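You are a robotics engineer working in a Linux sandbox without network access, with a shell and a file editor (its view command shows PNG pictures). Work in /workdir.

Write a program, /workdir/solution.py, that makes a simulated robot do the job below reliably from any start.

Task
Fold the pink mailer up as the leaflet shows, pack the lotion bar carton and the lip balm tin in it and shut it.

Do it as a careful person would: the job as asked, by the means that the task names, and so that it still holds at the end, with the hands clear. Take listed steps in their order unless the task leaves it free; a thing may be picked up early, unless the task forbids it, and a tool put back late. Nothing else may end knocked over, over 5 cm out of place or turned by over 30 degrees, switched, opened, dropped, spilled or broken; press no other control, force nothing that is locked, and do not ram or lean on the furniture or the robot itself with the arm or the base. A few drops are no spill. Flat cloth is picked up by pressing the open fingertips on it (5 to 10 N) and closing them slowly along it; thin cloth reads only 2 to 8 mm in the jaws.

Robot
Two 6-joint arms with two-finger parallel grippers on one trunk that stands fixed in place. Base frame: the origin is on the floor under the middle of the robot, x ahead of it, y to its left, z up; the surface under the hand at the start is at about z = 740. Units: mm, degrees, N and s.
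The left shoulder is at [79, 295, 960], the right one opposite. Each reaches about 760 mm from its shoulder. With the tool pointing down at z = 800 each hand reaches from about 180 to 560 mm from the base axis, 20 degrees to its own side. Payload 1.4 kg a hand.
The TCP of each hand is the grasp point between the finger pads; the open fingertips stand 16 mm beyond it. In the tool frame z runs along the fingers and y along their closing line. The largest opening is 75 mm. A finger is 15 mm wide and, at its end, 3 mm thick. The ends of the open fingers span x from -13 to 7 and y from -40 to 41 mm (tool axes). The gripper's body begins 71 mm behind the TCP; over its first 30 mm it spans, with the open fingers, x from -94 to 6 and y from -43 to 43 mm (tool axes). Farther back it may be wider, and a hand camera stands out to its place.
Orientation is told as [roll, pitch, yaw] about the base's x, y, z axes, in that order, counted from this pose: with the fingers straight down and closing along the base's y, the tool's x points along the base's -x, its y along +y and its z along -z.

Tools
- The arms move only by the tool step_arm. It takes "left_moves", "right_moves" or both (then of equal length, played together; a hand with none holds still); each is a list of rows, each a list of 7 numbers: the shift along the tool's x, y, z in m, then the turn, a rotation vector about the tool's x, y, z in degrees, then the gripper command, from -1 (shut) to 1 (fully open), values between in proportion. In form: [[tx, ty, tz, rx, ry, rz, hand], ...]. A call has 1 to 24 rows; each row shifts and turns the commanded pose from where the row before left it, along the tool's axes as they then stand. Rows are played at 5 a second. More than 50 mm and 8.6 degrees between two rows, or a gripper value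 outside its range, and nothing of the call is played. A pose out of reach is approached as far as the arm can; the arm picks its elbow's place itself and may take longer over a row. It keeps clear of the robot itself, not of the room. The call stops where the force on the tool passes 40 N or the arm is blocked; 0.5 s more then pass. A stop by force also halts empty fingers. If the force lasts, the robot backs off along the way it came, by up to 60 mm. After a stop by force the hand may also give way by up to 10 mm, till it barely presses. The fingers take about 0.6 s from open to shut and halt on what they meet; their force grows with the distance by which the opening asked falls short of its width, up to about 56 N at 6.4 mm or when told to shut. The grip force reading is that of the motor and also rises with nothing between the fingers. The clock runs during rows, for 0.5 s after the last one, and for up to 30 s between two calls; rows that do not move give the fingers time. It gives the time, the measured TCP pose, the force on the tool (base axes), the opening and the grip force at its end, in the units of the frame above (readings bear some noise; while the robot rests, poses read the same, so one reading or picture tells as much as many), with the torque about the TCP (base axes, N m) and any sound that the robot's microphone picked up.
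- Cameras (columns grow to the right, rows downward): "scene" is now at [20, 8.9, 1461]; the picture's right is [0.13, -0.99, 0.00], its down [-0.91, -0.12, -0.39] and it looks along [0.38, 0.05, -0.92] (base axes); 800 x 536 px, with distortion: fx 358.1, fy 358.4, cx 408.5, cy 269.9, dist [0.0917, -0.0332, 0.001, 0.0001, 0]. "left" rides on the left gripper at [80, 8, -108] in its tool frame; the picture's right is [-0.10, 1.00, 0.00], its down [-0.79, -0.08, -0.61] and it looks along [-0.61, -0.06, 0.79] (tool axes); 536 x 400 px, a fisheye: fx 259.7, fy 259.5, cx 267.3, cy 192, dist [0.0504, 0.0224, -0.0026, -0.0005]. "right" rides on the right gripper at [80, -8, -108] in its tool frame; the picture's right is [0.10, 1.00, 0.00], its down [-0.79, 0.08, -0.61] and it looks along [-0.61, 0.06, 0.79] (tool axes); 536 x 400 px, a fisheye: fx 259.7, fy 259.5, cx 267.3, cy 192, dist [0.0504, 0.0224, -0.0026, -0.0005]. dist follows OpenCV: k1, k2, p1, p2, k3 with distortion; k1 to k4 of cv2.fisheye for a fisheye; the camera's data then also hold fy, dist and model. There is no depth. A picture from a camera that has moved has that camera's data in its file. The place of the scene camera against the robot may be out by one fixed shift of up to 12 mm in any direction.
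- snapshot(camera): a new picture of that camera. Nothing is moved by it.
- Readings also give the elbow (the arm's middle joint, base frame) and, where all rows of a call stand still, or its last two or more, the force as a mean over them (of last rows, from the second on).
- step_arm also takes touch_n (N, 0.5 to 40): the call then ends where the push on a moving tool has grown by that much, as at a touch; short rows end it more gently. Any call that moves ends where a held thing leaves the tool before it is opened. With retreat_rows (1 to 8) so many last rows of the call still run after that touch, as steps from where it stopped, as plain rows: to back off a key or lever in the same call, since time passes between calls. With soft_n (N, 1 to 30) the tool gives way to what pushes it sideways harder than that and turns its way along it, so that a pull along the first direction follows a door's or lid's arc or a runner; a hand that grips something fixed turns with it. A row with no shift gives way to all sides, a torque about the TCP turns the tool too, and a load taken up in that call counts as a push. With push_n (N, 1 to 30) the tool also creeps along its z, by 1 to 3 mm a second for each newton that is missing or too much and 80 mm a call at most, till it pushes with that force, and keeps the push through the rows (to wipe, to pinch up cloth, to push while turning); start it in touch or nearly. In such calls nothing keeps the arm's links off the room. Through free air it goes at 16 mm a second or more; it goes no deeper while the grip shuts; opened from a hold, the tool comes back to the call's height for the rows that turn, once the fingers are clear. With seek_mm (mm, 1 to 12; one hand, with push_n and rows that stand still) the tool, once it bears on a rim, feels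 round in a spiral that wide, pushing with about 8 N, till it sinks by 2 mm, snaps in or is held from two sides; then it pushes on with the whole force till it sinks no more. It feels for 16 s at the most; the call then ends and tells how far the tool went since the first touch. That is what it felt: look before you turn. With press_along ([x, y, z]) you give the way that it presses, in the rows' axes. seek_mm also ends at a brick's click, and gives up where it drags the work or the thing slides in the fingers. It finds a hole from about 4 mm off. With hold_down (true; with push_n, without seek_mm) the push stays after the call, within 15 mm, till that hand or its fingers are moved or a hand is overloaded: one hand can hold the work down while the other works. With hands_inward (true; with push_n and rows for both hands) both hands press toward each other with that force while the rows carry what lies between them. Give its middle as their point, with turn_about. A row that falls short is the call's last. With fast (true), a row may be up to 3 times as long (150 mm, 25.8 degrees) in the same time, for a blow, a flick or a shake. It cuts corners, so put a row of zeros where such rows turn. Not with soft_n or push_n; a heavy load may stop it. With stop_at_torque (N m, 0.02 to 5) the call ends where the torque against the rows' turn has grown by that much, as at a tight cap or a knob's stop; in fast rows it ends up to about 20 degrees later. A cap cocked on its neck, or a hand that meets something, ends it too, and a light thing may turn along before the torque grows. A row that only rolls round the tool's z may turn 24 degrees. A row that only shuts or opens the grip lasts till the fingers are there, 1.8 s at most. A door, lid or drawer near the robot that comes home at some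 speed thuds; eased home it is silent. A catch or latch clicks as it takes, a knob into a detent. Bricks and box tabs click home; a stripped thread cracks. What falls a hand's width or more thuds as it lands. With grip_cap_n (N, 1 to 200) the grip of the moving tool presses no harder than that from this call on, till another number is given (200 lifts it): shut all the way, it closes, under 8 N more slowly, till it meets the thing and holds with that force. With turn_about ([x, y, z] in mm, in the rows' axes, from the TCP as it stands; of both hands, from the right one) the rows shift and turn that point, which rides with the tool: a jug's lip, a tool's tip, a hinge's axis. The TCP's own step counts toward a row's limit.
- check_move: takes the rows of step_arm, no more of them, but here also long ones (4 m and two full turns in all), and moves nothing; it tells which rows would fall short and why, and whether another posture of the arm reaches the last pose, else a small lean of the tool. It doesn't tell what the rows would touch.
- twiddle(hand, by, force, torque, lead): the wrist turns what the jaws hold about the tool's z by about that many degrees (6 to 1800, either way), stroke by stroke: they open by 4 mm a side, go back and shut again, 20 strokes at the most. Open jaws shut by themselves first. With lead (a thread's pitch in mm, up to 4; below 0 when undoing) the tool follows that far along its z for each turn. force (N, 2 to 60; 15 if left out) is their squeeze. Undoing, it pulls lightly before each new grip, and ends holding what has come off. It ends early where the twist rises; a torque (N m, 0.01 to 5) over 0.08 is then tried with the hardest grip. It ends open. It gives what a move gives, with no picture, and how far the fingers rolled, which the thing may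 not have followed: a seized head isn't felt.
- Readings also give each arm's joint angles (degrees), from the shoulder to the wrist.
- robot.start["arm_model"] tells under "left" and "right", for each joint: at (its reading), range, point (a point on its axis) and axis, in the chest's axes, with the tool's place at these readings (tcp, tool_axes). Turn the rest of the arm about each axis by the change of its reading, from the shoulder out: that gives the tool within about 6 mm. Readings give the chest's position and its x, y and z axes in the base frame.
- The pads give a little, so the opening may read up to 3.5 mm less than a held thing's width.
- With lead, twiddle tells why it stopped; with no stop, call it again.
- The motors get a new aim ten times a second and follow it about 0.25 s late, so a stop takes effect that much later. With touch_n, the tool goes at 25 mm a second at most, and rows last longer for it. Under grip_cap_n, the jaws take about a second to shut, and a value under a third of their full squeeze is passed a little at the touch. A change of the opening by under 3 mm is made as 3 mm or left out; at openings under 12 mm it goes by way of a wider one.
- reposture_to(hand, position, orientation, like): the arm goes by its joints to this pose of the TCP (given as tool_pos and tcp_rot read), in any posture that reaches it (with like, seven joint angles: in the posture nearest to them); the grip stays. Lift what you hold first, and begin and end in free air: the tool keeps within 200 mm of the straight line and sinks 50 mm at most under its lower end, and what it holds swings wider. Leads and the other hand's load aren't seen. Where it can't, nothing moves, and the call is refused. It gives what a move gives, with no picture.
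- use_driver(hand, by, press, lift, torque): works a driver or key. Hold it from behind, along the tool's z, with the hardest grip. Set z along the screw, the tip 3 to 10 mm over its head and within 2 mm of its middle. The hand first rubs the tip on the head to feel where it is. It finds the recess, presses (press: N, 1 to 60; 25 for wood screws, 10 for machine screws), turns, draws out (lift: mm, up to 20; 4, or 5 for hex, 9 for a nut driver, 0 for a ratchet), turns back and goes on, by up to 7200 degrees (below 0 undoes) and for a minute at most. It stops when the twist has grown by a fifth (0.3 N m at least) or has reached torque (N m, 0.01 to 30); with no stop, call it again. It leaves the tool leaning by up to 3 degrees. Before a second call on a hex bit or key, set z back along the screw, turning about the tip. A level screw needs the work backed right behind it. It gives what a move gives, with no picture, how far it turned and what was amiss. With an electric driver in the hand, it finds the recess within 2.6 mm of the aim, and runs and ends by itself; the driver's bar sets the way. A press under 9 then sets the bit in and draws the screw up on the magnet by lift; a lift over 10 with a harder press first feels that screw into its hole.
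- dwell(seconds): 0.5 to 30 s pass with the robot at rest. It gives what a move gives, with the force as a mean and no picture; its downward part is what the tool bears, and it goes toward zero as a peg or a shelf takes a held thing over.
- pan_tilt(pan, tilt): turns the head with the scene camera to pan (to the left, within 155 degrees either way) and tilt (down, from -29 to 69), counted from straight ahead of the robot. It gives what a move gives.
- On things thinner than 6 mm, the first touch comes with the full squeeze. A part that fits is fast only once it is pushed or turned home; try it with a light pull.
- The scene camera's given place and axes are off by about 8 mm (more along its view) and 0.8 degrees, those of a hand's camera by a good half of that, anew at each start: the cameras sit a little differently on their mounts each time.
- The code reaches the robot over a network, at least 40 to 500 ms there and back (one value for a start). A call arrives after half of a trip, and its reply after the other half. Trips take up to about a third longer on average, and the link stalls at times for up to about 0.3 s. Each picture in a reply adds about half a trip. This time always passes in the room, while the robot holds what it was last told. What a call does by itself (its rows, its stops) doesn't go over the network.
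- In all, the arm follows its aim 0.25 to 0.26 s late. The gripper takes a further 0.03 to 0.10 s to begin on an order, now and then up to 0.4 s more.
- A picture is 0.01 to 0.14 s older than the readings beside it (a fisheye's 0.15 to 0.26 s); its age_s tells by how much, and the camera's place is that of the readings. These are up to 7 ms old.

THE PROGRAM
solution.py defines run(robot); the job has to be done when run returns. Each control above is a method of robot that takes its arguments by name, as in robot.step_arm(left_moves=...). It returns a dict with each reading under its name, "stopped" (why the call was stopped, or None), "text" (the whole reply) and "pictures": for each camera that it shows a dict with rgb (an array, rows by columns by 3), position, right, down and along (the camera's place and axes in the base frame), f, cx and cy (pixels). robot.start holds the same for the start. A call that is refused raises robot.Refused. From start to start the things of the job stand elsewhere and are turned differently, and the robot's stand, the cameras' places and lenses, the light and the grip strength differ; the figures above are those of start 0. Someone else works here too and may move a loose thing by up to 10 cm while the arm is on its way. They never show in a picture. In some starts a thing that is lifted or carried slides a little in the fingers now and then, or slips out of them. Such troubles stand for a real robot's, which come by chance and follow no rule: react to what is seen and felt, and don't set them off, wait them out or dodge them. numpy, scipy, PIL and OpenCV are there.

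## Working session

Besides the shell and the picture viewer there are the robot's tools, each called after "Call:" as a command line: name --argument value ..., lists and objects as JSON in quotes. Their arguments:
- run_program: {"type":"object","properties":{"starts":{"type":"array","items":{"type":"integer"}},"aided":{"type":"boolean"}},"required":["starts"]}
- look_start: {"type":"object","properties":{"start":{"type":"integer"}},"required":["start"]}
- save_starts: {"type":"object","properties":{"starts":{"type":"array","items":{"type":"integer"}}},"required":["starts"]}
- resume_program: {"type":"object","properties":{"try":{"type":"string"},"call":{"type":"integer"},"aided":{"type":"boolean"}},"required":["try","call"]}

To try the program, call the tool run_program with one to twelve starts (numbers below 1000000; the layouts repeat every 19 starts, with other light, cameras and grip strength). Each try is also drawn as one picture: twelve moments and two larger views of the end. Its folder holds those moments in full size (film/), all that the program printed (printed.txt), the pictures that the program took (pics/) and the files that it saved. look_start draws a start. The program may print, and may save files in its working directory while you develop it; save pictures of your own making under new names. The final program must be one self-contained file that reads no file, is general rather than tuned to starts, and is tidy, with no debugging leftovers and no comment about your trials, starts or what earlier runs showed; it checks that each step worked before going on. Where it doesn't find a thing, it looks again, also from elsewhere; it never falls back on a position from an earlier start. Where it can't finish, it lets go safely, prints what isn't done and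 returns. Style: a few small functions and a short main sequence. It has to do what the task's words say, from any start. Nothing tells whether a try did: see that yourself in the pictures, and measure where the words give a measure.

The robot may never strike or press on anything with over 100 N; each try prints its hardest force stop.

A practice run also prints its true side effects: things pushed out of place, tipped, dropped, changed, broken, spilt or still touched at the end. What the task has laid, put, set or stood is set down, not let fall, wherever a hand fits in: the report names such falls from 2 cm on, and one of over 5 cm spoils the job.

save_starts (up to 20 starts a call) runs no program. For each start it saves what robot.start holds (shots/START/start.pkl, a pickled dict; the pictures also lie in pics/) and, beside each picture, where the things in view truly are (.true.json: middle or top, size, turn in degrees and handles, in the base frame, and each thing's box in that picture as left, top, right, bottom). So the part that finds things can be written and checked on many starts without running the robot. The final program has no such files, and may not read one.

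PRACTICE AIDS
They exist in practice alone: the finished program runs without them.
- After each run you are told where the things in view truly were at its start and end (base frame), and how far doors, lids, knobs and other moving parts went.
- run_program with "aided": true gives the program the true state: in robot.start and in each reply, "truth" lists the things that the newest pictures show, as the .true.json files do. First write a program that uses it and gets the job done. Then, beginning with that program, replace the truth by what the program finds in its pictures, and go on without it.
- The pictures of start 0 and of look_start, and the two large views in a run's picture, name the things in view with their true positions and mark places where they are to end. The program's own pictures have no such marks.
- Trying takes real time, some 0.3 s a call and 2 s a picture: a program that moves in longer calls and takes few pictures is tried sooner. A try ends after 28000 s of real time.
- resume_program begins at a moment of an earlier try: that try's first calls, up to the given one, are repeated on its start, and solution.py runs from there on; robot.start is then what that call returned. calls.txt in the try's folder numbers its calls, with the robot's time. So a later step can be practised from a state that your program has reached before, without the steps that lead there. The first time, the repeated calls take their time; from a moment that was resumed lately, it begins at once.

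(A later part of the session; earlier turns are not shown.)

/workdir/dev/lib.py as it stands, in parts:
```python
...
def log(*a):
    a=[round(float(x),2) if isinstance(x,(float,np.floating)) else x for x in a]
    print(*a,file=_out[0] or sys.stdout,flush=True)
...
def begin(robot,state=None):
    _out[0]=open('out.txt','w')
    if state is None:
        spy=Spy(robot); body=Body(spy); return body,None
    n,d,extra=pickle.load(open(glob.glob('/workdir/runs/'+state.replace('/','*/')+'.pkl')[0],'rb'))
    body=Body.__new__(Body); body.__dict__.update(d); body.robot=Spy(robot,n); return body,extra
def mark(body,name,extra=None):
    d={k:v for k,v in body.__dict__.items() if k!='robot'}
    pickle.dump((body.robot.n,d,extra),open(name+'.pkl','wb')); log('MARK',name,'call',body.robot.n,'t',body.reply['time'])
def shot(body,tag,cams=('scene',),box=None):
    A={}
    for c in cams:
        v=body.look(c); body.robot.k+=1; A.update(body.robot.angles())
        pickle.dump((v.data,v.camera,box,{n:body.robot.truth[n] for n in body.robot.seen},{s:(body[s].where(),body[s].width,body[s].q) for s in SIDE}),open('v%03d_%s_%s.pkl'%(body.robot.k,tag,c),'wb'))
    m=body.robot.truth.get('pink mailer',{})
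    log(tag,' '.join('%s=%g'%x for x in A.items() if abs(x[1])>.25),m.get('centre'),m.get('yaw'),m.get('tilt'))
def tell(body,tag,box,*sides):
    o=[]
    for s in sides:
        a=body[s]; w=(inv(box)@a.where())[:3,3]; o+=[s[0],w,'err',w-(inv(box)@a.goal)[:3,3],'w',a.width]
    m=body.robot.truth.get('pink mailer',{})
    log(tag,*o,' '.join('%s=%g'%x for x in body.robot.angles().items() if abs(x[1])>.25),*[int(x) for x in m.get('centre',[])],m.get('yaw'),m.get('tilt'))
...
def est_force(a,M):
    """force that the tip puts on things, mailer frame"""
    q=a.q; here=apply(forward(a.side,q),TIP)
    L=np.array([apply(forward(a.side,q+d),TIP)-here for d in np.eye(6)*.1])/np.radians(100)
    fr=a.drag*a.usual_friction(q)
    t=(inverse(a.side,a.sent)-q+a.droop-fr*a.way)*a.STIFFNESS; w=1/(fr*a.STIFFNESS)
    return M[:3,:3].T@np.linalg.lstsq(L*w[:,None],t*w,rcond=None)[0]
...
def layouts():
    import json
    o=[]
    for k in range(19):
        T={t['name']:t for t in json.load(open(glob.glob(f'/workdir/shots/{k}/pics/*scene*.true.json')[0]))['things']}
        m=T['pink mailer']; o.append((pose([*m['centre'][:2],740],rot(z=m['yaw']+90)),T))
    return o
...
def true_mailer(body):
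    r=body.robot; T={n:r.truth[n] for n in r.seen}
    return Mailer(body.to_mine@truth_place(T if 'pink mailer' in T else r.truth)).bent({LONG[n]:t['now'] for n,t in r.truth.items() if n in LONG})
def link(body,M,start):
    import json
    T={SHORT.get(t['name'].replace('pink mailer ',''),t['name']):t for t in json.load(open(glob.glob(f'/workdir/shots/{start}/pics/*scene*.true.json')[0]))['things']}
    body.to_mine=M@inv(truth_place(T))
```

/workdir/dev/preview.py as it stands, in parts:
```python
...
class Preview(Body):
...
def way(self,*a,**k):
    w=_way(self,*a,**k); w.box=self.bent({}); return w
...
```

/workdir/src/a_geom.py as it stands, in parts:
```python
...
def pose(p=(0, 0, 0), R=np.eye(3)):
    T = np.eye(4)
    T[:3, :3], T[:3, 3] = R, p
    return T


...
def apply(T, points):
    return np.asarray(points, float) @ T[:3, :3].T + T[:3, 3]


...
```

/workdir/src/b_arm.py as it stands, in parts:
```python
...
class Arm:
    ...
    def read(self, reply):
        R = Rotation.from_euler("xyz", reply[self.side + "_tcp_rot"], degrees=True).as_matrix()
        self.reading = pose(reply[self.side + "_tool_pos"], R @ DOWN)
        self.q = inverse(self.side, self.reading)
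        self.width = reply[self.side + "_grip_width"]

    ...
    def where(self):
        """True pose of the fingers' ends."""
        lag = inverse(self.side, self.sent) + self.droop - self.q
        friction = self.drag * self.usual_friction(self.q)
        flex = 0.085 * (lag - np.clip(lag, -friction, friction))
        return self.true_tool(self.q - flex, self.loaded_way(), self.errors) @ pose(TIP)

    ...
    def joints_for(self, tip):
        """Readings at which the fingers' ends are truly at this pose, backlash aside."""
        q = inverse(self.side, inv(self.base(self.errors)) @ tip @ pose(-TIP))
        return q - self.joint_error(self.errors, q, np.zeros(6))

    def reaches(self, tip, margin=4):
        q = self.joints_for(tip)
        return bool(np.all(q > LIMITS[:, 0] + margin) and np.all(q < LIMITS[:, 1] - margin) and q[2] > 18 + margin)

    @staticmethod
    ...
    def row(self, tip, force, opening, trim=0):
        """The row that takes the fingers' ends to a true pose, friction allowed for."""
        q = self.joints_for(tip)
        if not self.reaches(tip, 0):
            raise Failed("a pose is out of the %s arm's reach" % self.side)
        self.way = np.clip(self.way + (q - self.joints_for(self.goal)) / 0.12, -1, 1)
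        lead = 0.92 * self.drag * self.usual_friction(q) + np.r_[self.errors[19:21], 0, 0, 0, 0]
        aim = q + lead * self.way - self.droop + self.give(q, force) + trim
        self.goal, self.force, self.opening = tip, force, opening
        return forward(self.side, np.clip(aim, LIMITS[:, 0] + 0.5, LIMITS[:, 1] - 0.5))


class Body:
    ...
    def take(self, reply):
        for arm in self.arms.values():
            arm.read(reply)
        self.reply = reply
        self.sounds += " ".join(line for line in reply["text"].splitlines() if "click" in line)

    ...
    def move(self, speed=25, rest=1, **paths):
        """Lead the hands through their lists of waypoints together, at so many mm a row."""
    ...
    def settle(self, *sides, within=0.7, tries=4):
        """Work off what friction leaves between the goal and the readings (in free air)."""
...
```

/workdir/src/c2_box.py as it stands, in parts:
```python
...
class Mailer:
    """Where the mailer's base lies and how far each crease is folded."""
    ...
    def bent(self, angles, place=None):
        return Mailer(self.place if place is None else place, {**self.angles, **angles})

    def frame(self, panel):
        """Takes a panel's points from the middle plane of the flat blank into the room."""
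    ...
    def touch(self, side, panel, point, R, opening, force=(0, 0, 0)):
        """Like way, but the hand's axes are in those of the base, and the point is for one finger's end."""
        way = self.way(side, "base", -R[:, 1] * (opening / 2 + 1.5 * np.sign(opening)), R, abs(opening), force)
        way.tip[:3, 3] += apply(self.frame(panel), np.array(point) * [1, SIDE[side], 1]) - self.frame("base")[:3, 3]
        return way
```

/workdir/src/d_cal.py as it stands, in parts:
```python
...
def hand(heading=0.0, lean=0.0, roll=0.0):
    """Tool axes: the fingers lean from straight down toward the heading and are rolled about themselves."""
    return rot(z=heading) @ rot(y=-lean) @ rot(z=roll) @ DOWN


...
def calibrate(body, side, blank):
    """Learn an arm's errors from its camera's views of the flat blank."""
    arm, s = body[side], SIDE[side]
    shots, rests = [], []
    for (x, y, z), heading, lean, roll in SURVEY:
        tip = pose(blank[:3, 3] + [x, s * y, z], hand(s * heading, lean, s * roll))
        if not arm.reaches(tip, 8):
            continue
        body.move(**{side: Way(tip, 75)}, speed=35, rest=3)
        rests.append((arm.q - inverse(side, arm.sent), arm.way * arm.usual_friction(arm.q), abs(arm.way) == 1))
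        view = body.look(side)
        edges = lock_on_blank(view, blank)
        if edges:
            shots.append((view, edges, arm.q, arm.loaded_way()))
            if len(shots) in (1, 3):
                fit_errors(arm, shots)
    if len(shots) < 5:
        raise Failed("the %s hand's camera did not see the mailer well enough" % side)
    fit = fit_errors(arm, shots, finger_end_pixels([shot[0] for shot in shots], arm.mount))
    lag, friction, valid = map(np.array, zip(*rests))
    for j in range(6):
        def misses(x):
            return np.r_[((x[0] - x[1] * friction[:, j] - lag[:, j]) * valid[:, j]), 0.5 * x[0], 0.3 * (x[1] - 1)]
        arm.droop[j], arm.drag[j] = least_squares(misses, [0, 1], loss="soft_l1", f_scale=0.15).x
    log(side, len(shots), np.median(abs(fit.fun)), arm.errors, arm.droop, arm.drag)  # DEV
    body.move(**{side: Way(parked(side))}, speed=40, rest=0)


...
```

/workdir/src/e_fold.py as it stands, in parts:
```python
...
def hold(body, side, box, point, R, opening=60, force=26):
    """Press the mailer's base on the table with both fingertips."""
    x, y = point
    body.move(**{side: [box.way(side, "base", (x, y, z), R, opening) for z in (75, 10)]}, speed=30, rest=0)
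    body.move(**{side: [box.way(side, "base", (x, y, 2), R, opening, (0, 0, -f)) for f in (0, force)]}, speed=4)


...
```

Call:
resume_program --try "028_start3" --call 145 --aided true

```text
start 3: the program ran to its end; ended at 457 s after 16 calls; force stops 0; side effects: mailer is still touched; mailer back is still touched; mailer front is still touched; picture: runs/045_start3/film.png
truly, at the start (base frame, mm): pink mailer middle [383.0, 40.0, 741.0], turned -87.0 degrees; lotion bar carton middle [511.0, 355.0, 749.0], turned -98.0 degrees; pink mailer inside top [387.0, 40.0, 743.0], turned -87.0 degrees; lip balm tin middle [510.0, -287.0, 748.0], turned -111.0 degrees; pink mailer right inner wall middle [392.0, -146.0, 741.0], turned to -0.0 degrees (shut 90.0, open 0.0); pink mailer left inner wall middle [375.0, 225.0, 741.0], turned to -0.0 degrees (shut 90.0, open 0.0); pink mailer right wall top middle [390.0, -113.0, 741.0], turned to -0.0 degrees (shut 90.0, open 0.0); pink mailer left wall top middle [376.0, 192.0, 741.0], turned to -0.0 degrees (shut 90.0, open 0.0); pink mailer right front ear middle [308.0, -72.0, 741.0], turned to -0.0 degrees (shut 90.0, open 0.0); pink mailer right outer wall middle [389.0, -79.0, 741.0], turned to -0.0 degrees (shut 90.0, open 0.0)
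truly, at the end (base frame, mm): pink mailer middle [376.0, 43.0, 742.0], turned -94.0 degrees; lotion bar carton middle [511.0, 355.0, 749.0], turned -98.0 degrees; pink mailer inside top [380.0, 43.0, 743.0], turned -94.0 degrees; lip balm tin middle [510.0, -287.0, 748.0], turned -111.0 degrees; pink mailer right back ear middle [449.0, -70.0, 742.0], turned to 0.0 degrees (shut 90.0, open 0.0); pink mailer left front ear middle [319.0, 155.0, 768.0], turned to 1.4 degrees (shut 90.0, open 0.0); pink mailer front wall middle [311.0, 47.0, 768.0], turned to 62.5 degrees (shut 90.0, open 0.0); pink mailer back wall middle [458.0, 38.0, 741.0], turned to -0.0 degrees (shut 90.0, open 0.0); pink mailer right outer wall middle [368.0, -76.0, 742.0], turned to 0.0 degrees (shut 90.0, open 0.0); pink mailer right wall top middle [366.0, -109.0, 742.0], turned to -0.0 degrees (shut 90.0, open 0.0); pink mailer right lid wing middle [532.0, -67.0, 742.0], turned to 0.0 degrees (shut 90.0, open 0.0); pink mailer left outer wall middle [384.0, 162.0, 742.0], turned to 0.0 degrees (shut 90.0, open 0.0); pink mailer lid middle [538.0, 32.0, 741.0], turned to 0.0 degrees (shut 90.0, open 0.0); pink mailer right front ear middle [304.0, -60.0, 767.0], turned to -1.2 degrees (shut 90.0, open 0.0); pink mailer right inner wall middle [364.0, -142.0, 742.0], turned to -0.0 degrees (shut 90.0, open 0.0); pink mailer left wall top middle [386.0, 196.0, 742.0], turned to -0.0 degrees (shut 90.0, open 0.0)
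truly, parts that move: pink mailer right inner wall turns from 90 (shut) to 0 (open) degrees: -0 at the start, -0 to -0 on the way, -0 at the end; pink mailer left inner wall turns from 90 (shut) to 0 (open) degrees: -0 at the start, -0 to -0 on the way, -0 at the end; pink mailer right wall top turns from 90 (shut) to 0 (open) degrees: -0 at the start, -0 to -0 on the way, -0 at the end; pink mailer left wall top turns from 90 (shut) to 0 (open) degrees: -0 at the start, -0 to -0 on the way, -0 at the end; pink mailer right front ear turns from 90 (shut) to 0 (open) degrees: -0 at the start, -2.3 to -0 on the way, -1.2 at the end; pink mailer right outer wall turns from 90 (shut) to 0 (open) degrees: -0 at the start, -0 to -0 on the way, 0 at the end; pink mailer left outer wall turns from 90 (shut) to 0 (open) degrees: -0 at the start, -0 to -0 on the way, 0 at the end; pink mailer left front ear turns from 90 (shut) to 0 (open) degrees: -0 at the start, -2.3 to 2.2 on the way, 1.4 at the end
```

```bash
cd /workdir; cut -c1-200 $(ls -d runs/* | tail -1)/out.txt
```

```text
MARK held call 148 t 412.9
fold 135 9 l [-116.6   58.9    8.9] err [-16.6  13.9  11.9] w 0.0 F=78.5 Lfe=1.5 Rfe=-1.2 376 43 742 -94.0 0
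      [ 2.1 -2.3  7.3]
  free F=64.3 Lfe=1.5 Rfe=-1.2 376 43 742 -94.0 0
fold 145 11 l [-106.6   67.7    9.4] err [-6.6 22.7 12.4] w 0.0 F=64.3 Lfe=1.5 376 43 742 -94.0 0
      [ 1.9 -2.7  8.3]
  free F=63.6 Lfe=1.5 Rfe=-1.2 376 43 742 -94.0 0
fold 152 14 l [-91.1  74.   12.1] err [ 8.9 29.  15.1] w 0.0 F=63.6 Lfe=1.5 376 43 742 -94.0 0
      [ 1.5 -2.1  9.4]
  free F=62.9 Lfe=1.5 Rfe=-1.2 376 43 742 -94.0 0
fold 158 18 l [-86.9  73.8   8.7] err [13.1 28.8 11.7] w 0.0 F=62.9 Lfe=1.4 376 43 741 -94.0 0
      [ 0.8 -3.4 18. ]
  free F=62.6 Lfe=1.4 Rfe=-1.2 376 43 742 -94.0 0
fold 162 24 l [-81.2  75.4   7. ] err [18.8 30.4 10. ] w 0.0 F=62.6 Lfe=1.4 376 43 741 -94.0 0
      [ 0.3 -3.8 26.6]
  free F=62.5 Lfe=1.4 Rfe=-1.2 376 43 742 -94.0 0
end F=62.5 Lfe=1.4 Rfe=-1.2 [376.0, 43.0, 742.0] -94.0 0
MARK end call 161 t 456.1
```

```bash
cd /workdir; cat > solution.py <<'E'
import sys; sys.path.insert(0,'/workdir/dev')
from lib import *
def run(robot):
    body,M=begin(robot,'045/held'); a=body['left']
    shot(body,'s',('right',)); box=true_mailer(body)
    P='front'
    H=lambda t,l:rot(y=t)@hand(-90,l)
    def W(e,f=0,z=-3):
        b=box.bent({P:e}); w=b.touch('left',P,(-96,45,z),H(-25,35),0); w.force=b.frame(P)[:3,2]*f; return w
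    def T(e,f): tell(body,'fold %d %d'%(e,f),box.bent({P:e}).frame(P),'left'); log('     ',est_force(a,box.bent({P:e}).frame(P)))
    body.move(left=[box.touch('left',P,(-140,45,-20),H(-25,35),0),W(75,0,-6)],speed=15); T(75,0)
    for e,f in ((90,3),(105,5),(120,7),(135,8)): body.move(left=W(e,f),speed=5); T(e,f)
    for e,f in ((135,9),(145,11),(152,14),(158,18),(162,24)):
        body.move(left=[W(135,7),W(e,f)],speed=5,rest=3); T(e,f)
        body.move(left=[W(135,2),W(115),W(95),W(72)],speed=7); tell(body,'  free',box.place)
        if e<160: body.move(left=[W(90,2),W(105,3),W(120,5)],speed=5,rest=0)
    shot(body,'end',('left','scene'),box.place); mark(body,'end')
E
```

```text
(no output)
```

Call:
resume_program --try "045_start3" --call 148 --aided true

```text
start 3: the program ran to its end; ended at 463 s after 22 calls; force stops 0; side effects: mailer is still touched; mailer back is still touched; picture: runs/046_start3/film.png
truly, at the start (base frame, mm): pink mailer middle [383.0, 40.0, 741.0], turned -87.0 degrees; lotion bar carton middle [511.0, 355.0, 749.0], turned -98.0 degrees; pink mailer inside top [387.0, 40.0, 743.0], turned -87.0 degrees; lip balm tin middle [510.0, -287.0, 748.0], turned -111.0 degrees; pink mailer right inner wall middle [392.0, -146.0, 741.0], turned to -0.0 degrees (shut 90.0, open 0.0); pink mailer left inner wall middle [375.0, 225.0, 741.0], turned to -0.0 degrees (shut 90.0, open 0.0); pink mailer right wall top middle [390.0, -113.0, 741.0], turned to -0.0 degrees (shut 90.0, open 0.0); pink mailer left wall top middle [376.0, 192.0, 741.0], turned to -0.0 degrees (shut 90.0, open 0.0); pink mailer right front ear middle [308.0, -72.0, 741.0], turned to -0.0 degrees (shut 90.0, open 0.0); pink mailer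 right outer wall middle [389.0, -79.0, 741.0], turned to -0.0 degrees (shut 90.0, open 0.0)
truly, at the end (base frame, mm): pink mailer middle [376.0, 43.0, 742.0], turned -94.0 degrees; lotion bar carton middle [511.0, 355.0, 749.0], turned -98.0 degrees; pink mailer inside top [380.0, 43.0, 743.0], turned -94.0 degrees; lip balm tin middle [510.0, -287.0, 748.0], turned -111.0 degrees; pink mailer right back ear middle [449.0, -70.0, 742.0], turned to 0.0 degrees (shut 90.0, open 0.0); pink mailer left front ear middle [319.0, 149.0, 772.0], turned to -41.9 degrees (shut 90.0, open 0.0); pink mailer front wall middle [327.0, 46.0, 772.0], turned to 94.9 degrees (shut 90.0, open 0.0); pink mailer back wall middle [458.0, 38.0, 741.0], turned to -0.0 degrees (shut 90.0, open 0.0); pink mailer right outer wall middle [368.0, -76.0, 742.0], turned to 0.0 degrees (shut 90.0, open 0.0); pink mailer right wall top middle [366.0, -109.0, 742.0], turned to -0.0 degrees (shut 90.0, open 0.0); pink mailer left outer wall middle [384.0, 162.0, 742.0], turned to 0.0 degrees (shut 90.0, open 0.0); pink mailer right lid wing middle [532.0, -67.0, 742.0], turned to 0.0 degrees (shut 90.0, open 0.0); pink mailer right front ear middle [305.0, -54.0, 772.0], turned to -41.9 degrees (shut 90.0, open 0.0); pink mailer lid middle [538.0, 32.0, 741.0], turned to 0.0 degrees (shut 90.0, open 0.0); pink mailer right inner wall middle [364.0, -142.0, 742.0], turned to -0.0 degrees (shut 90.0, open 0.0); pink mailer left wall top middle [386.0, 196.0, 742.0], turned to -0.0 degrees (shut 90.0, open 0.0)
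truly, parts that move: pink mailer right inner wall turns from 90 (shut) to 0 (open) degrees: -0 at the start, -0 to -0 on the way, -0 at the end; pink mailer left inner wall turns from 90 (shut) to 0 (open) degrees: -0 at the start, -0 to -0 on the way, -0 at the end; pink mailer right wall top turns from 90 (shut) to 0 (open) degrees: -0 at the start, -0 to -0 on the way, -0 at the end; pink mailer left wall top turns from 90 (shut) to 0 (open) degrees: -0 at the start, -0 to -0 on the way, -0 at the end; pink mailer right front ear turns from 90 (shut) to 0 (open) degrees: -0 at the start, -78.9 to -0 on the way, -41.9 at the end; pink mailer right outer wall turns from 90 (shut) to 0 (open) degrees: -0 at the start, -0 to -0 on the way, 0 at the end; pink mailer back wall turns from 90 (shut) to 0 (open) degrees: 0 at the start, 0 to 0 on the way, -0 at the end; pink mailer front wall turns from 90 (shut) to 0 (open) degrees: 78.4 at the start, 78.4 to 162 on the way, 94.9 at the end
```

```bash
cd /workdir; cut -c1-150 $(ls -d runs/* | tail -1)/out.txt
```

```text
s F=78.4 Lfe=1.5 Rfe=-1.2 [376.0, 43.0, 742.0] -94.0 0
fold 75 0 l [-95.4  47.8  -7.5] err [ 0.6  2.8 -1.5] w 0.0 F=78.4 Lfe=1.5 Rfe=-1.2 376 43 742 -94.0 0
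      [ 2.4 -1.2  0.3]
fold 90 3 l [-101.7   46.4    5.6] err [-5.7  1.4  8.6] w 0.0 F=103.3 Lfe=1.5 Rfe=-1.2 376 43 742 -94.0 0
      [ 3.8 -2.2  3.6]
fold 105 5 l [-110.9   45.1   10.2] err [-14.9   0.1  13.2] w 0.0 F=120.6 Lfe=1.5 Rfe=-1.2 376 43 742 -94.0 0
      [ 2.8 -1.8  5.2]
fold 120 7 l [-110.9   46.4    6.9] err [-14.9   1.4   9.9] w 0.0 F=132 Rfe=-1.2 376 43 742 -94.0 0
      [ 0.5 -0.   4. ]
fold 135 8 l [-110.3   46.5    0.9] err [-14.3   1.5   3.9] w 0.0 F=141 Lfe=-11.5 Rfe=-11.5 376 43 741 -94.0 0
      [1.4 0.2 5.9]
fold 135 9 l [-110.3   46.4    1.7] err [-14.3   1.4   4.7] w 0.0 F=141.8 Lfe=-14.4 Rfe=-14.4 376 43 741 -94.0 0
      [ 1.6 -0.3  7.6]
  free F=82.7 Lfe=-0.8 Rfe=-0.8 376 43 742 -94.0 0
fold 145 11 l [-99.9  48.1  -3.2] err [-3.9  3.1 -0.2] w 0.0 F=147.5 Lfe=-28 Rfe=-28 376 43 741 -94.0 0
      [ 1.1 -2.3 14.5]
  free F=85.1 Lfe=-11 Rfe=-11 376 43 742 -94.0 0
fold 152 14 l [-101.2   51.1    0.3] err [-5.2  6.1  3.3] w 0.0 F=158.3 Lfe=-67.1 Rfe=-67.1 376 43 741 -94.0 0
      [ 1.1 -0.8 13. ]
  free F=89.3 Lfe=-32.7 Rfe=-32.7 376 43 742 -94.0 0
fold 158 18 l [-105.8   50.7   -2.8] err [-9.8  5.7  0.2] w 0.0 F=161.1 Lfe=-77.4 Rfe=-77.4 376 43 741 -94.0 0
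      [ 1.3  0.7 13.5]
  free F=92.6 Lfe=-38.3 Rfe=-38.3 376 43 742 -94.0 0
fold 162 24 l [-101.9   49.9   -3.1] err [-5.9  4.9 -0.1] w 0.0 F=162 Lfe=-78.9 Rfe=-78.9 376 43 741 -94.0 0
      [ 1.4  1.7 18. ]
  free F=94.9 Lfe=-41.9 Rfe=-41.9 376 43 742 -94.0 0
end F=94.9 Lfe=-41.9 Rfe=-41.9 [376.0, 43.0, 742.0] -94.0 0
MARK end call 170 t 462.1
```

```bash
cd /workdir; cut -c1-110 runs/027_start3/out.txt | tail -n +27; cat runs/026_start3/solution.py | head -12; head -3 runs/026_start3/out.txt | cut -c1-150
```

```text
--- flick 172 10 34
in l [173.6  98.    6.6] err [ 1.6 31.  -1.6] w 59.4  383 39 741 -87.0 0
up20 l [173.9  97.1  18.8] err [ 1.9 30.8 -9.4] w 59.4 B=1.3 Lw=9.2 383 39 741 -87.0 0
up30 l [173.5  96.6  25.9] err [  1.5  31.1 -12.3] w 59.4 B=2.6 lid=0.9 Lw=13.2 383 39 741 -87.0 0
up40 l [172.2  94.1  36.7] err [  0.2  29.8 -11.5] w 59.4 B=3.5 lid=1.4 Lw=23.1 383 39 741 -87.0 0
up50 l [172.8  65.3  54.5] err [ 0.8  2.5 -3.7] w 59.0 Lw=5.6 383 39 741 -87.0 0
out Lw=5.6 383 39 741 -87.0 0
--- flick 172 20 34
in l [174.7  97.8  12.3] err [ 2.7 29.4 -1. ] w 59.4 Lw=5.5 383 39 741 -88.0 0
up20 l [175.1  96.7  22.1] err [  3.1  29.  -11.1] w 59.4 Lw=15 383 39 741 -88.0 0
up30 l [175.2  93.7  31. ] err [  3.2  26.8 -12.3] w 59.4 Lw=25.3 383 39 741 -88.0 0
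up40 l [174.9  88.2  42.4] err [  2.9  22.4 -10.8] w 59.2 B=0.4 Lw=38.7 383 39 741 -88.0 0
up50 l [173.7  81.7  52.3] err [  1.7  17.5 -11. ] w 59.2 B=1.7 Lw=49.6 383 39 741 -88.0 0
up65 l [170.1  75.7  64.3] err [ -1.9  14.3 -13.9] w 59.0 B=4.6 lid=1.2 Lw=58.3 383 39 741 -88.0 0
out Lw=26.9 383 39 741 -88.0 0
--- flick 172 12 44
in l [175.3  75.5   8.7] err [ 3.3 18.4 -0.5] w 59.2 Lw=47.9 383 39 741 -88.0 0
up20 l [172.7  69.   20.4] err [ 0.7 12.5 -8.8] w 59.0 B=2.8 lid=0.7 Lw=56.8 383 39 741 -88.0 0
up30 l [170.9  68.3  28.1] err [ -1.1  12.6 -11.1] w 59.0 B=3.7 lid=0.9 Lw=59.2 383 39 741 -88.0 0
up40 l [170.2  67.3  38.7] err [ -1.8  12.8 -10.4] w 59.0 B=3.9 lid=1 Lw=63 383 39 741 -88.0 0
up50 l [170.2  65.8  47.9] err [ -1.8  12.8 -11.3] w 59.0 B=4 lid=1 Lw=66.8 383 39 741 -88.0 0
up65 l [170.8  62.4  64.8] err [-1.2 12.3 -9.4] w 59.0 B=3.8 lid=1.1 Lw=73.7 383 39 741 -88.0 0
out Lw=38.1 383 39 741 -88.0 0
--- flick 28 12 30
in l [ 28.7 184.    6.8] err [ 0.7 27.8 -2.2] w 59.5  383 39 741 -88.0 0
up30 l [ 28.8 179.8  33.3] err [ 0.8 28.1 -5.7] w 59.5 Lo=3 Lt=9.4 Li=9.1 383 39 741 -88.0 0
up45 l [ 28.8 172.1  49.1] err [ 0.8 26.1 -4.9] w 59.4 Lo=4.3 Lt=17.2 Li=14.8 383 39 741 -88.0 0
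up60 l [ 28.8 158.2  65.1] err [ 0.8 20.  -3.9] w 59.2 Lo=4.1 Lt=35.2 Li=14.8 383 39 741 -88.0 0
up75 l [ 29.  133.   80.3] err [ 1.   4.9 -3.7] w 59.0 Lt=12.1 Li=-1.4 383 39 741 -88.0 0
out Lt=12.1 Li=-1.4 383 39 741 -88.0 0
import sys; sys.path.insert(0,'/workdir/dev')
from lib import *
def run(robot):
    body,M=begin(robot,'006/cal'); a=body['left']; link(body,M,3)
    R2=hand(50,20,0)
    body.move(right=[Way(M@pose([15,-25,60],R2),60),Way(M@pose([15,-25,12],R2),60)],speed=30)
    body.move(right=[Way(M@pose([15,-25,4],R2),60),Way(M@pose([15,-25,4],R2),60,(0,0,-26))],speed=4); tell(body,'held',M,'right')
    mark(body,'held',M)
    w=60
    def mk(x):
        return lambda y,z,fwd,tilt,f=0:Way(M@low([x,y,z],rot(x=-tilt-.001)@hand(0,fwd,0),w) if tilt>=0 else M@pose(np.array([x,y,z])-(rot(x=-tilt)@hand(0,fwd,0))[:,1]*(w/2+1.5),rot(x=-tilt)@hand(0,fwd,0)),w,(0,0,-f))
    W=mk(28); e=215.5
held r [  3.8 -28.4  -6.6] err [-11.2  -3.4 -10.6] w 59.8  383 40 741 -87.0 0
MARK held call 51 t 82.3
--- side -4 0 0 26
```

```bash
cd /workdir; python - <<'E'
p='/workdir/src/b_arm.py'; s=open(p).read()
s=s.replace('''    def reaches(self, tip, margin=4):
        q = self.joints_for(tip)
        return bool(np.all(q > LIMITS[:, 0] + margin) and np.all(q < LIMITS[:, 1] - margin) and q[2] > 18 + margin)
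''','''    def ease(self, tip):
        """How far the joints are from their ends at this pose."""
        q = self.joints_for(tip)
        return np.nan_to_num(np.r_[q - LIMITS[:, 0], LIMITS[:, 1] - q, q[2] - 18].min(), nan=-90)

    def lag(self):
        """From where the fingers' ends are to where they should be."""
        return (self.goal - self.where())[:3, 3]
''').replace("if not self.reaches(tip, 0):","if self.ease(tip) < 0:")
open(p,'w').write(s)
p='/workdir/src/d_cal.py'; s=open(p).read()
s=s.replace("if not arm.reaches(tip, 8):","if arm.ease(tip) < 8:")
open(p,'w').write(s)
E
cat > /tmp/s1.py <<'E'
import sys; sys.path.insert(0,'/workdir/dev')
from preview import *
A=lambda t,f:rot(x=-t)@hand(0,f)
b=Preview()
for k,(M,T) in enumerate(layouts()):
    box=Mailer(M); o=[]
    for side in SIDE:
        a=b[side]; O=OTHER[side]
        fl={f:min(a.ease(box.touch(side,'base',(172,y,z),A(t,f),60).tip) for y,z,t in ((139,0,15),(98,40,15))) for f in (0,10,20,30,40)}
        un={f:min(a.ease(box.touch(side,'base',(172,y,z),A(t,f),40).tip) for y,z,t in ((140,0,66),(80,5,66))) for f in (-20,-10,0,10,20,30,40,50)}
        gr={f:min(a.ease(box.bent({'back':e}).way(side,'lid',(165,65,0),A(90,f)).tip) for e in (80,95)) for f in (-20,-30,-40)}
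        h1={(h,l):b[O].ease(box.way(O,'base',(140,50,0),hand(h,l)).tip) for h in (-20,-45,-70) for l in (25,40)}
        h2={(h,l):b[O].ease(box.way(O,'base',(-15,30,0),hand(h,l)).tip) for h in (-60,-80) for l in (25,40)}
        o.append(side[0]+' '+' '.join('%s:%d'%max(d.items(),key=lambda x:x[1]) for d in (fl,un,gr,h1,h2)).replace(', ',','))
    print(k,' | '.join(o))
for k,(M,T) in enumerate(layouts()):
    print(k,M[:2,3],[ (T[n]['centre'][:2],apply(inv(M),T[n]['centre'])[:2].round()) for n in ('lotion bar carton','lip balm tin')],T['lotion bar carton']['yaw'])
E
python /tmp/s1.py
```

```text
0 l 10:61 20:25 -40:25 (-20,40):72 (-80,25):61 | r 30:69 30:37 -40:38 (-70,25):54 (-80,25):28
1 l 30:71 20:34 -40:40 (-20,40):71 (-80,25):59 | r 40:72 40:36 -40:29 (-20,40):68 (-80,25):59
2 l 30:63 40:29 -40:27 (-70,40):70 (-80,25):66 | r 30:69 20:35 -40:46 (-45,25):69 (-80,25):37
3 l 30:72 30:33 -40:37 (-20,40):66 (-80,25):71 | r 40:68 30:38 -40:38 (-45,40):69 (-80,25):56
4 l 40:63 40:37 -20:17 (-45,40):70 (-80,25):68 | r 40:71 30:37 -40:40 (-20,40):65 (-60,25):66
5 l 40:62 10:42 -40:53 (-20,40):54 (-60,25):54 | r 40:32 50:27 -20:-90 (-45,40):65 (-60,40):69
6 l 40:33 50:42 -20:6 (-20,25):74 (-80,25):47 | r 20:65 30:31 -40:38 (-20,40):42 (-60,25):65
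7 l 0:-90 -20:-90 -20:-90 (-45,25):69 (-80,25):58 | r 30:70 20:34 -40:40 (-20,25):-90 (-60,40):57
8 l 40:62 10:43 -40:52 (-20,40):46 (-60,25):55 | r 40:20 50:15 -20:-90 (-45,40):63 (-80,40):71
9 l 40:66 50:28 -40:-16 (-45,40):70 (-80,25):73 | r 30:61 0:34 -40:48 (-20,40):71 (-60,25):54
10 l 30:67 30:32 -40:39 (-20,25):73 (-80,25):48 | r 30:66 30:34 -40:38 (-45,25):71 (-80,25):52
11 l 30:69 30:33 -40:37 (-20,25):73 (-80,25):47 | r 20:67 20:30 -40:39 (-20,25):71 (-80,25):50
12 l 30:68 20:36 -40:47 (-45,25):72 (-80,25):40 | r 30:69 40:27 -40:20 (-45,40):70 (-80,25):74
13 l 30:70 40:35 -40:28 (-20,40):69 (-80,25):61 | r 30:71 20:36 -40:41 (-45,40):69 (-80,25):54
14 l 40:63 10:42 -40:51 (-20,40):65 (-60,25):60 | r 40:55 50:30 -20:-90 (-45,40):67 (-80,25):69
15 l 40:67 50:25 -40:-7 (-70,25):70 (-80,25):74 | r 20:57 0:36 -40:44 (-20,25):70 (-60,25):45
16 l 30:70 30:34 -40:39 (-20,25):68 (-80,25):55 | r 30:73 30:33 -40:37 (-45,25):70 (-80,25):54
17 l 40:72 20:39 -40:43 (-20,40):69 (-80,25):56 | r 40:72 40:32 -40:17 (-45,40):68 (-80,25):74
18 l 30:73 40:30 -40:22 (-70,40):69 (-80,25):66 | r 30:70 20:37 -40:45 (-20,25):72 (-80,25):47
0 [286.  73.] [([354.0, 320.0], array([122., 225.])), ([362.0, -288.0], array([  -7., -369.]))] -67.0
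1 [363. -16.] [([462.0, 233.0], array([133., 233.])), ([494.0, -371.0], array([  80., -370.]))] -62.0
2 [314.  91.] [([415.0, 339.0], array([ 70., 258.])), ([442.0, -291.0], array([ 174., -364.]))] -85.0
3 [383.  40.] [([511.0, 355.0], array([144., 308.])), ([510.0, -287.0], array([ 110., -333.]))] -98.0
4 [407.   9.] [([462.0, 334.0], array([ -2., 330.])), ([483.0, -285.0], array([ 126., -276.]))] -61.0
5 [448. -75.] [([542.0, 263.0], array([242., 254.])), ([557.0, -346.0], array([ -31., -290.]))] -123.0
6 [391. -99.] [([503.0, 255.0], array([ -9., 371.])), ([514.0, -352.0], array([ 199., -199.]))] -74.0
7 [ 451. -112.] [([564.0, 212.0], array([-58., 338.])), ([575.0, -368.0], array([ 233., -164.]))] -99.0
8 [464. -68.] [([591.0, 256.0], array([260., 231.])), ([595.0, -347.0], array([ -10., -308.]))] -73.0
9 [376.  88.] [([458.0, 422.0], array([-67., 337.])), ([448.0, -248.0], array([ 207., -274.]))] -90.0
10 [324. -11.] [([431.0, 224.0], array([111., 233.])), ([450.0, -359.0], array([ 120., -350.]))] -102.0
11 [315.  -3.] [([417.0, 217.0], array([ 82., 228.])), ([409.0, -377.0], array([ 126., -364.]))] -107.0
12 [ 332. -109.] [([442.0, 267.0], array([161., 357.])), ([446.0, -362.0], array([  78., -266.]))] -100.0
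13 [354.  34.] [([469.0, 363.0], array([ 68., 342.])), ([492.0, -287.0], array([ 181., -299.]))] -80.0
14 [419. -83.] [([443.0, 299.0], array([171., 342.])), ([470.0, -336.0], array([ -52., -253.]))] -100.0
15 [343. 109.] [([438.0, 383.0], array([-40., 287.])), ([441.0, -247.0], array([ 249., -273.]))] -123.0
16 [345.  -4.] [([459.0, 332.0], array([131., 330.])), ([450.0, -263.0], array([  91., -264.]))] -81.0
17 [380. -68.] [([500.0, 229.0], array([160., 277.])), ([487.0, -373.0], array([  64., -317.]))] -60.0
18 [342.  69.] [([443.0, 364.0], array([ 48., 308.])), ([447.0, -297.0], array([ 167., -342.]))] -81.0
```

```bash
cd /workdir; cat > solution.py <<'E'
import sys; sys.path.insert(0,'/workdir/dev')
from lib import *
def run(robot):
    body,M=begin(robot,'006/cal'); a=body['left']; link(body,M,3); box=Mailer(M)
    hold(body,'right',box,(5,0),hand(-65,25),75,28); tell(body,'held',M,'right'); log(body.reply['right_contact_force'])
    mark(body,'held',M)
    A=lambda t,f:rot(x=-t)@hand(0,f)
    for t,f,N,top in ((8,30,3.5,8),(8,30,5,8),(18,30,4,8),(8,15,4,8),(8,30,5,50)):
        def W(y,z,b=0,F=(0,0,0)): return box.bent({'back':b}).touch('left','tuck',(232,y,z),A(t,f),60,F)
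        log('---',t,f,N)
        body.move(left=[W(84,50),W(82,8)]); body.settle('left')
        body.move(left=[W(82,0),W(82,0,0,(0,0,-4))],speed=3); z=-a.lag()[2]
        body.move(left=[W(82,z,0,(0,0,-3)),W(70,z,0,(0,-1.5,-3)),W(70,z,0,(0,-N,-2))],speed=3); tell(body,'in',M,'left'); log('    ',z,est_force(a,M))
        body.move(left=[W(70,z,b,(0,-N,1)) for b in np.arange(4,top+1,4)],speed=8); tell(body,'up',M,'left'); log('    ',est_force(a,M))
        for k in range(2): body.take(body.robot.dwell(seconds=2)); tell(body,'wait',M)
        body.move(left=[W(85,z,top)]); tell(body,'out',M)
    shot(body,'end',('left','scene'),box.place); mark(body,'end',M)
E
```

```text
(no output)
```

Call:
resume_program --try "006_start3" --call 49 --aided true

```text
start 3: the program crashed; ended at 142 s after 35 calls; force stops 0; side effects: mailer is still touched; picture: runs/047_start3/film.png
truly, at the start (base frame, mm): pink mailer middle [383.0, 40.0, 741.0], turned -87.0 degrees; lotion bar carton middle [511.0, 355.0, 749.0], turned -98.0 degrees; pink mailer inside top [387.0, 40.0, 743.0], turned -87.0 degrees; lip balm tin middle [510.0, -287.0, 748.0], turned -111.0 degrees; pink mailer right inner wall middle [392.0, -146.0, 741.0], turned to -0.0 degrees (shut 90.0, open 0.0); pink mailer left inner wall middle [375.0, 225.0, 741.0], turned to -0.0 degrees (shut 90.0, open 0.0); pink mailer right wall top middle [390.0, -113.0, 741.0], turned to -0.0 degrees (shut 90.0, open 0.0); pink mailer left wall top middle [376.0, 192.0, 741.0], turned to -0.0 degrees (shut 90.0, open 0.0); pink mailer right front ear middle [308.0, -72.0, 741.0], turned to -0.0 degrees (shut 90.0, open 0.0); pink mailer right outer wall middle [389.0, -79.0, 741.0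], turned to -0.0 degrees (shut 90.0, open 0.0)
truly, at the end (base frame, mm): pink mailer middle [383.0, 39.0, 741.0], turned -88.0 degrees; lotion bar carton middle [511.0, 355.0, 749.0], turned -98.0 degrees; pink mailer inside top [387.0, 39.0, 743.0], turned -88.0 degrees; lip balm tin middle [510.0, -287.0, 748.0], turned -111.0 degrees; pink mailer back wall middle [465.0, 42.0, 742.0], turned to 0.1 degrees (shut 90.0, open 0.0); pink mailer tuck flap middle [622.0, 48.0, 742.0], turned to 0.1 degrees (shut 90.0, open 0.0); pink mailer left lid wing middle [542.0, 144.0, 742.0], turned to -0.0 degrees (shut 90.0, open 0.0); pink mailer front wall middle [301.0, 36.0, 742.0], turned to 0.0 degrees (shut 90.0, open 0.0); pink mailer lid middle [545.0, 45.0, 742.0], turned to -0.1 degrees (shut 90.0, open 0.0); pink mailer right outer wall middle [387.0, -80.0, 742.0], turned to 0.0 degrees (shut 90.0, open 0.0); pink mailer left outer wall middle [379.0, 158.0, 742.0], turned to 0.0 degrees (shut 90.0, open 0.0); pink mailer right back ear middle [468.0, -66.0, 742.0], turned to 0.0 degrees (shut 90.0, open 0.0); pink mailer right front ear middle [307.0, -72.0, 742.0], turned to 0.0 degrees (shut 90.0, open 0.0); pink mailer left back ear middle [460.0, 149.0, 742.0], turned to 0.0 degrees (shut 90.0, open 0.0); pink mailer left front ear middle [299.0, 143.0, 742.0], turned to 0.0 degrees (shut 90.0, open 0.0); pink mailer right wall top middle [389.0, -114.0, 742.0], turned to -0.0 degrees (shut 90.0, open 0.0)
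truly, parts that move: pink mailer right inner wall turns from 90 (shut) to 0 (open) degrees: -0 at the start, -0 to -0 on the way, -0 at the end; pink mailer left inner wall turns from 90 (shut) to 0 (open) degrees: -0 at the start, -0 to -0 on the way, -0 at the end; pink mailer right wall top turns from 90 (shut) to 0 (open) degrees: -0 at the start, -0 to -0 on the way, -0 at the end; pink mailer left wall top turns from 90 (shut) to 0 (open) degrees: -0 at the start, -0 to -0 on the way, -0 at the end; pink mailer right front ear turns from 90 (shut) to 0 (open) degrees: -0 at the start, -0 to -0 on the way, 0 at the end; pink mailer right outer wall turns from 90 (shut) to 0 (open) degrees: -0 at the start, -0 to -0 on the way, 0 at the end; pink mailer left outer wall turns from 90 (shut) to 0 (open) degrees: -0 at the start, -0 to -0 on the way, 0 at the end; pink mailer left front ear turns from 90 (shut) to 0 (open) degrees: -0 at the start, -0 to -0 on the way, 0 at the end
Traceback (most recent call last):
  File "solution.py", line 11, in run
    body.move(left=[W(84,50),W(82,8)]); body.settle('left')
    ~~~~~~~~~^^^^^^^^^^^^^^^^^^^^^^^^^
  File "/workdir/src/b_arm.py", line 161, in move
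    aims.append({side: (self[side].row(p.tip, p.force, p.opening), p.opening) for side, p in points.items()})
                        ~~~~~~~~~~~~~~^^^^^^^^^^^^^^^^^^^^^^^^^^^
  File "/workdir/src/b_arm.py", line 91, in row
    raise Failed("a pose is out of the %s arm's reach" % self.side)
lib.Failed: a pose is out of the left arm's reach
```

```bash
cd /workdir; cut -c1-150 $(ls -d runs/* | tail -1)/out.txt
```

```text
held r [-1.   4.9 -0.2] err [-6.   4.9 -3.7] w 75.0  383 40 741 -87.0 0
[1.7, 2.5, 27.3]
MARK held call 51 t 83.0
--- 8 30 3.5
in l [227.7  44.4   7.5] err [-4.3  5.6 -1.4] w 60.3  383 40 741 -87.0 0
     3.06 [ 1.1 -4.1 -2.4]
up l [227.2  44.1  27.7] err [-2.6  5.3 -6.4] w 60.3 B=4.5 lid=2.9 383 40 741 -87.0 0
     [ 0.1 -3.7  1.9]
wait B=4.6 lid=2.9 383 40 741 -87.0 0
wait B=4.7 lid=3 383 40 741 -87.0 0
out  383 40 741 -87.0 0
--- 8 30 5
in l [231.7  43.    7.7] err [-0.3  4.2 -1. ] w 60.5  383 39 741 -88.0 0
     2.88 [ 0.2 -5.1 -1.6]
up l [231.   42.3  31.2] err [ 1.1  3.5 -2.6] w 60.5 B=5.1 lid=3.3 383 39 741 -88.0 0
     [-0.4 -4.8  1.9]
wait B=5.1 lid=3.4 383 39 741 -88.0 0
wait B=5.2 lid=3.5 383 39 741 -88.0 0
out  383 39 741 -88.0 0
--- 18 30 4
in l [230.4  43.2  13.6] err [-1.6  3.2 -0.6] w 60.3  383 39 741 -88.0 0
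     2.98 [ 0.1 -3.9 -0.4]
up l [229.2  43.2  37.1] err [-0.6  3.1 -2.2] w 60.3 B=5.2 lid=3.4 383 39 741 -88.0 0
     [-0.3 -3.8  2.3]
wait B=5.2 lid=3.5 383 39 741 -88.0 0
wait B=5.3 lid=3.6 383 39 741 -88.0 0
out  383 39 741 -88.0 0
--- 8 15 4
```

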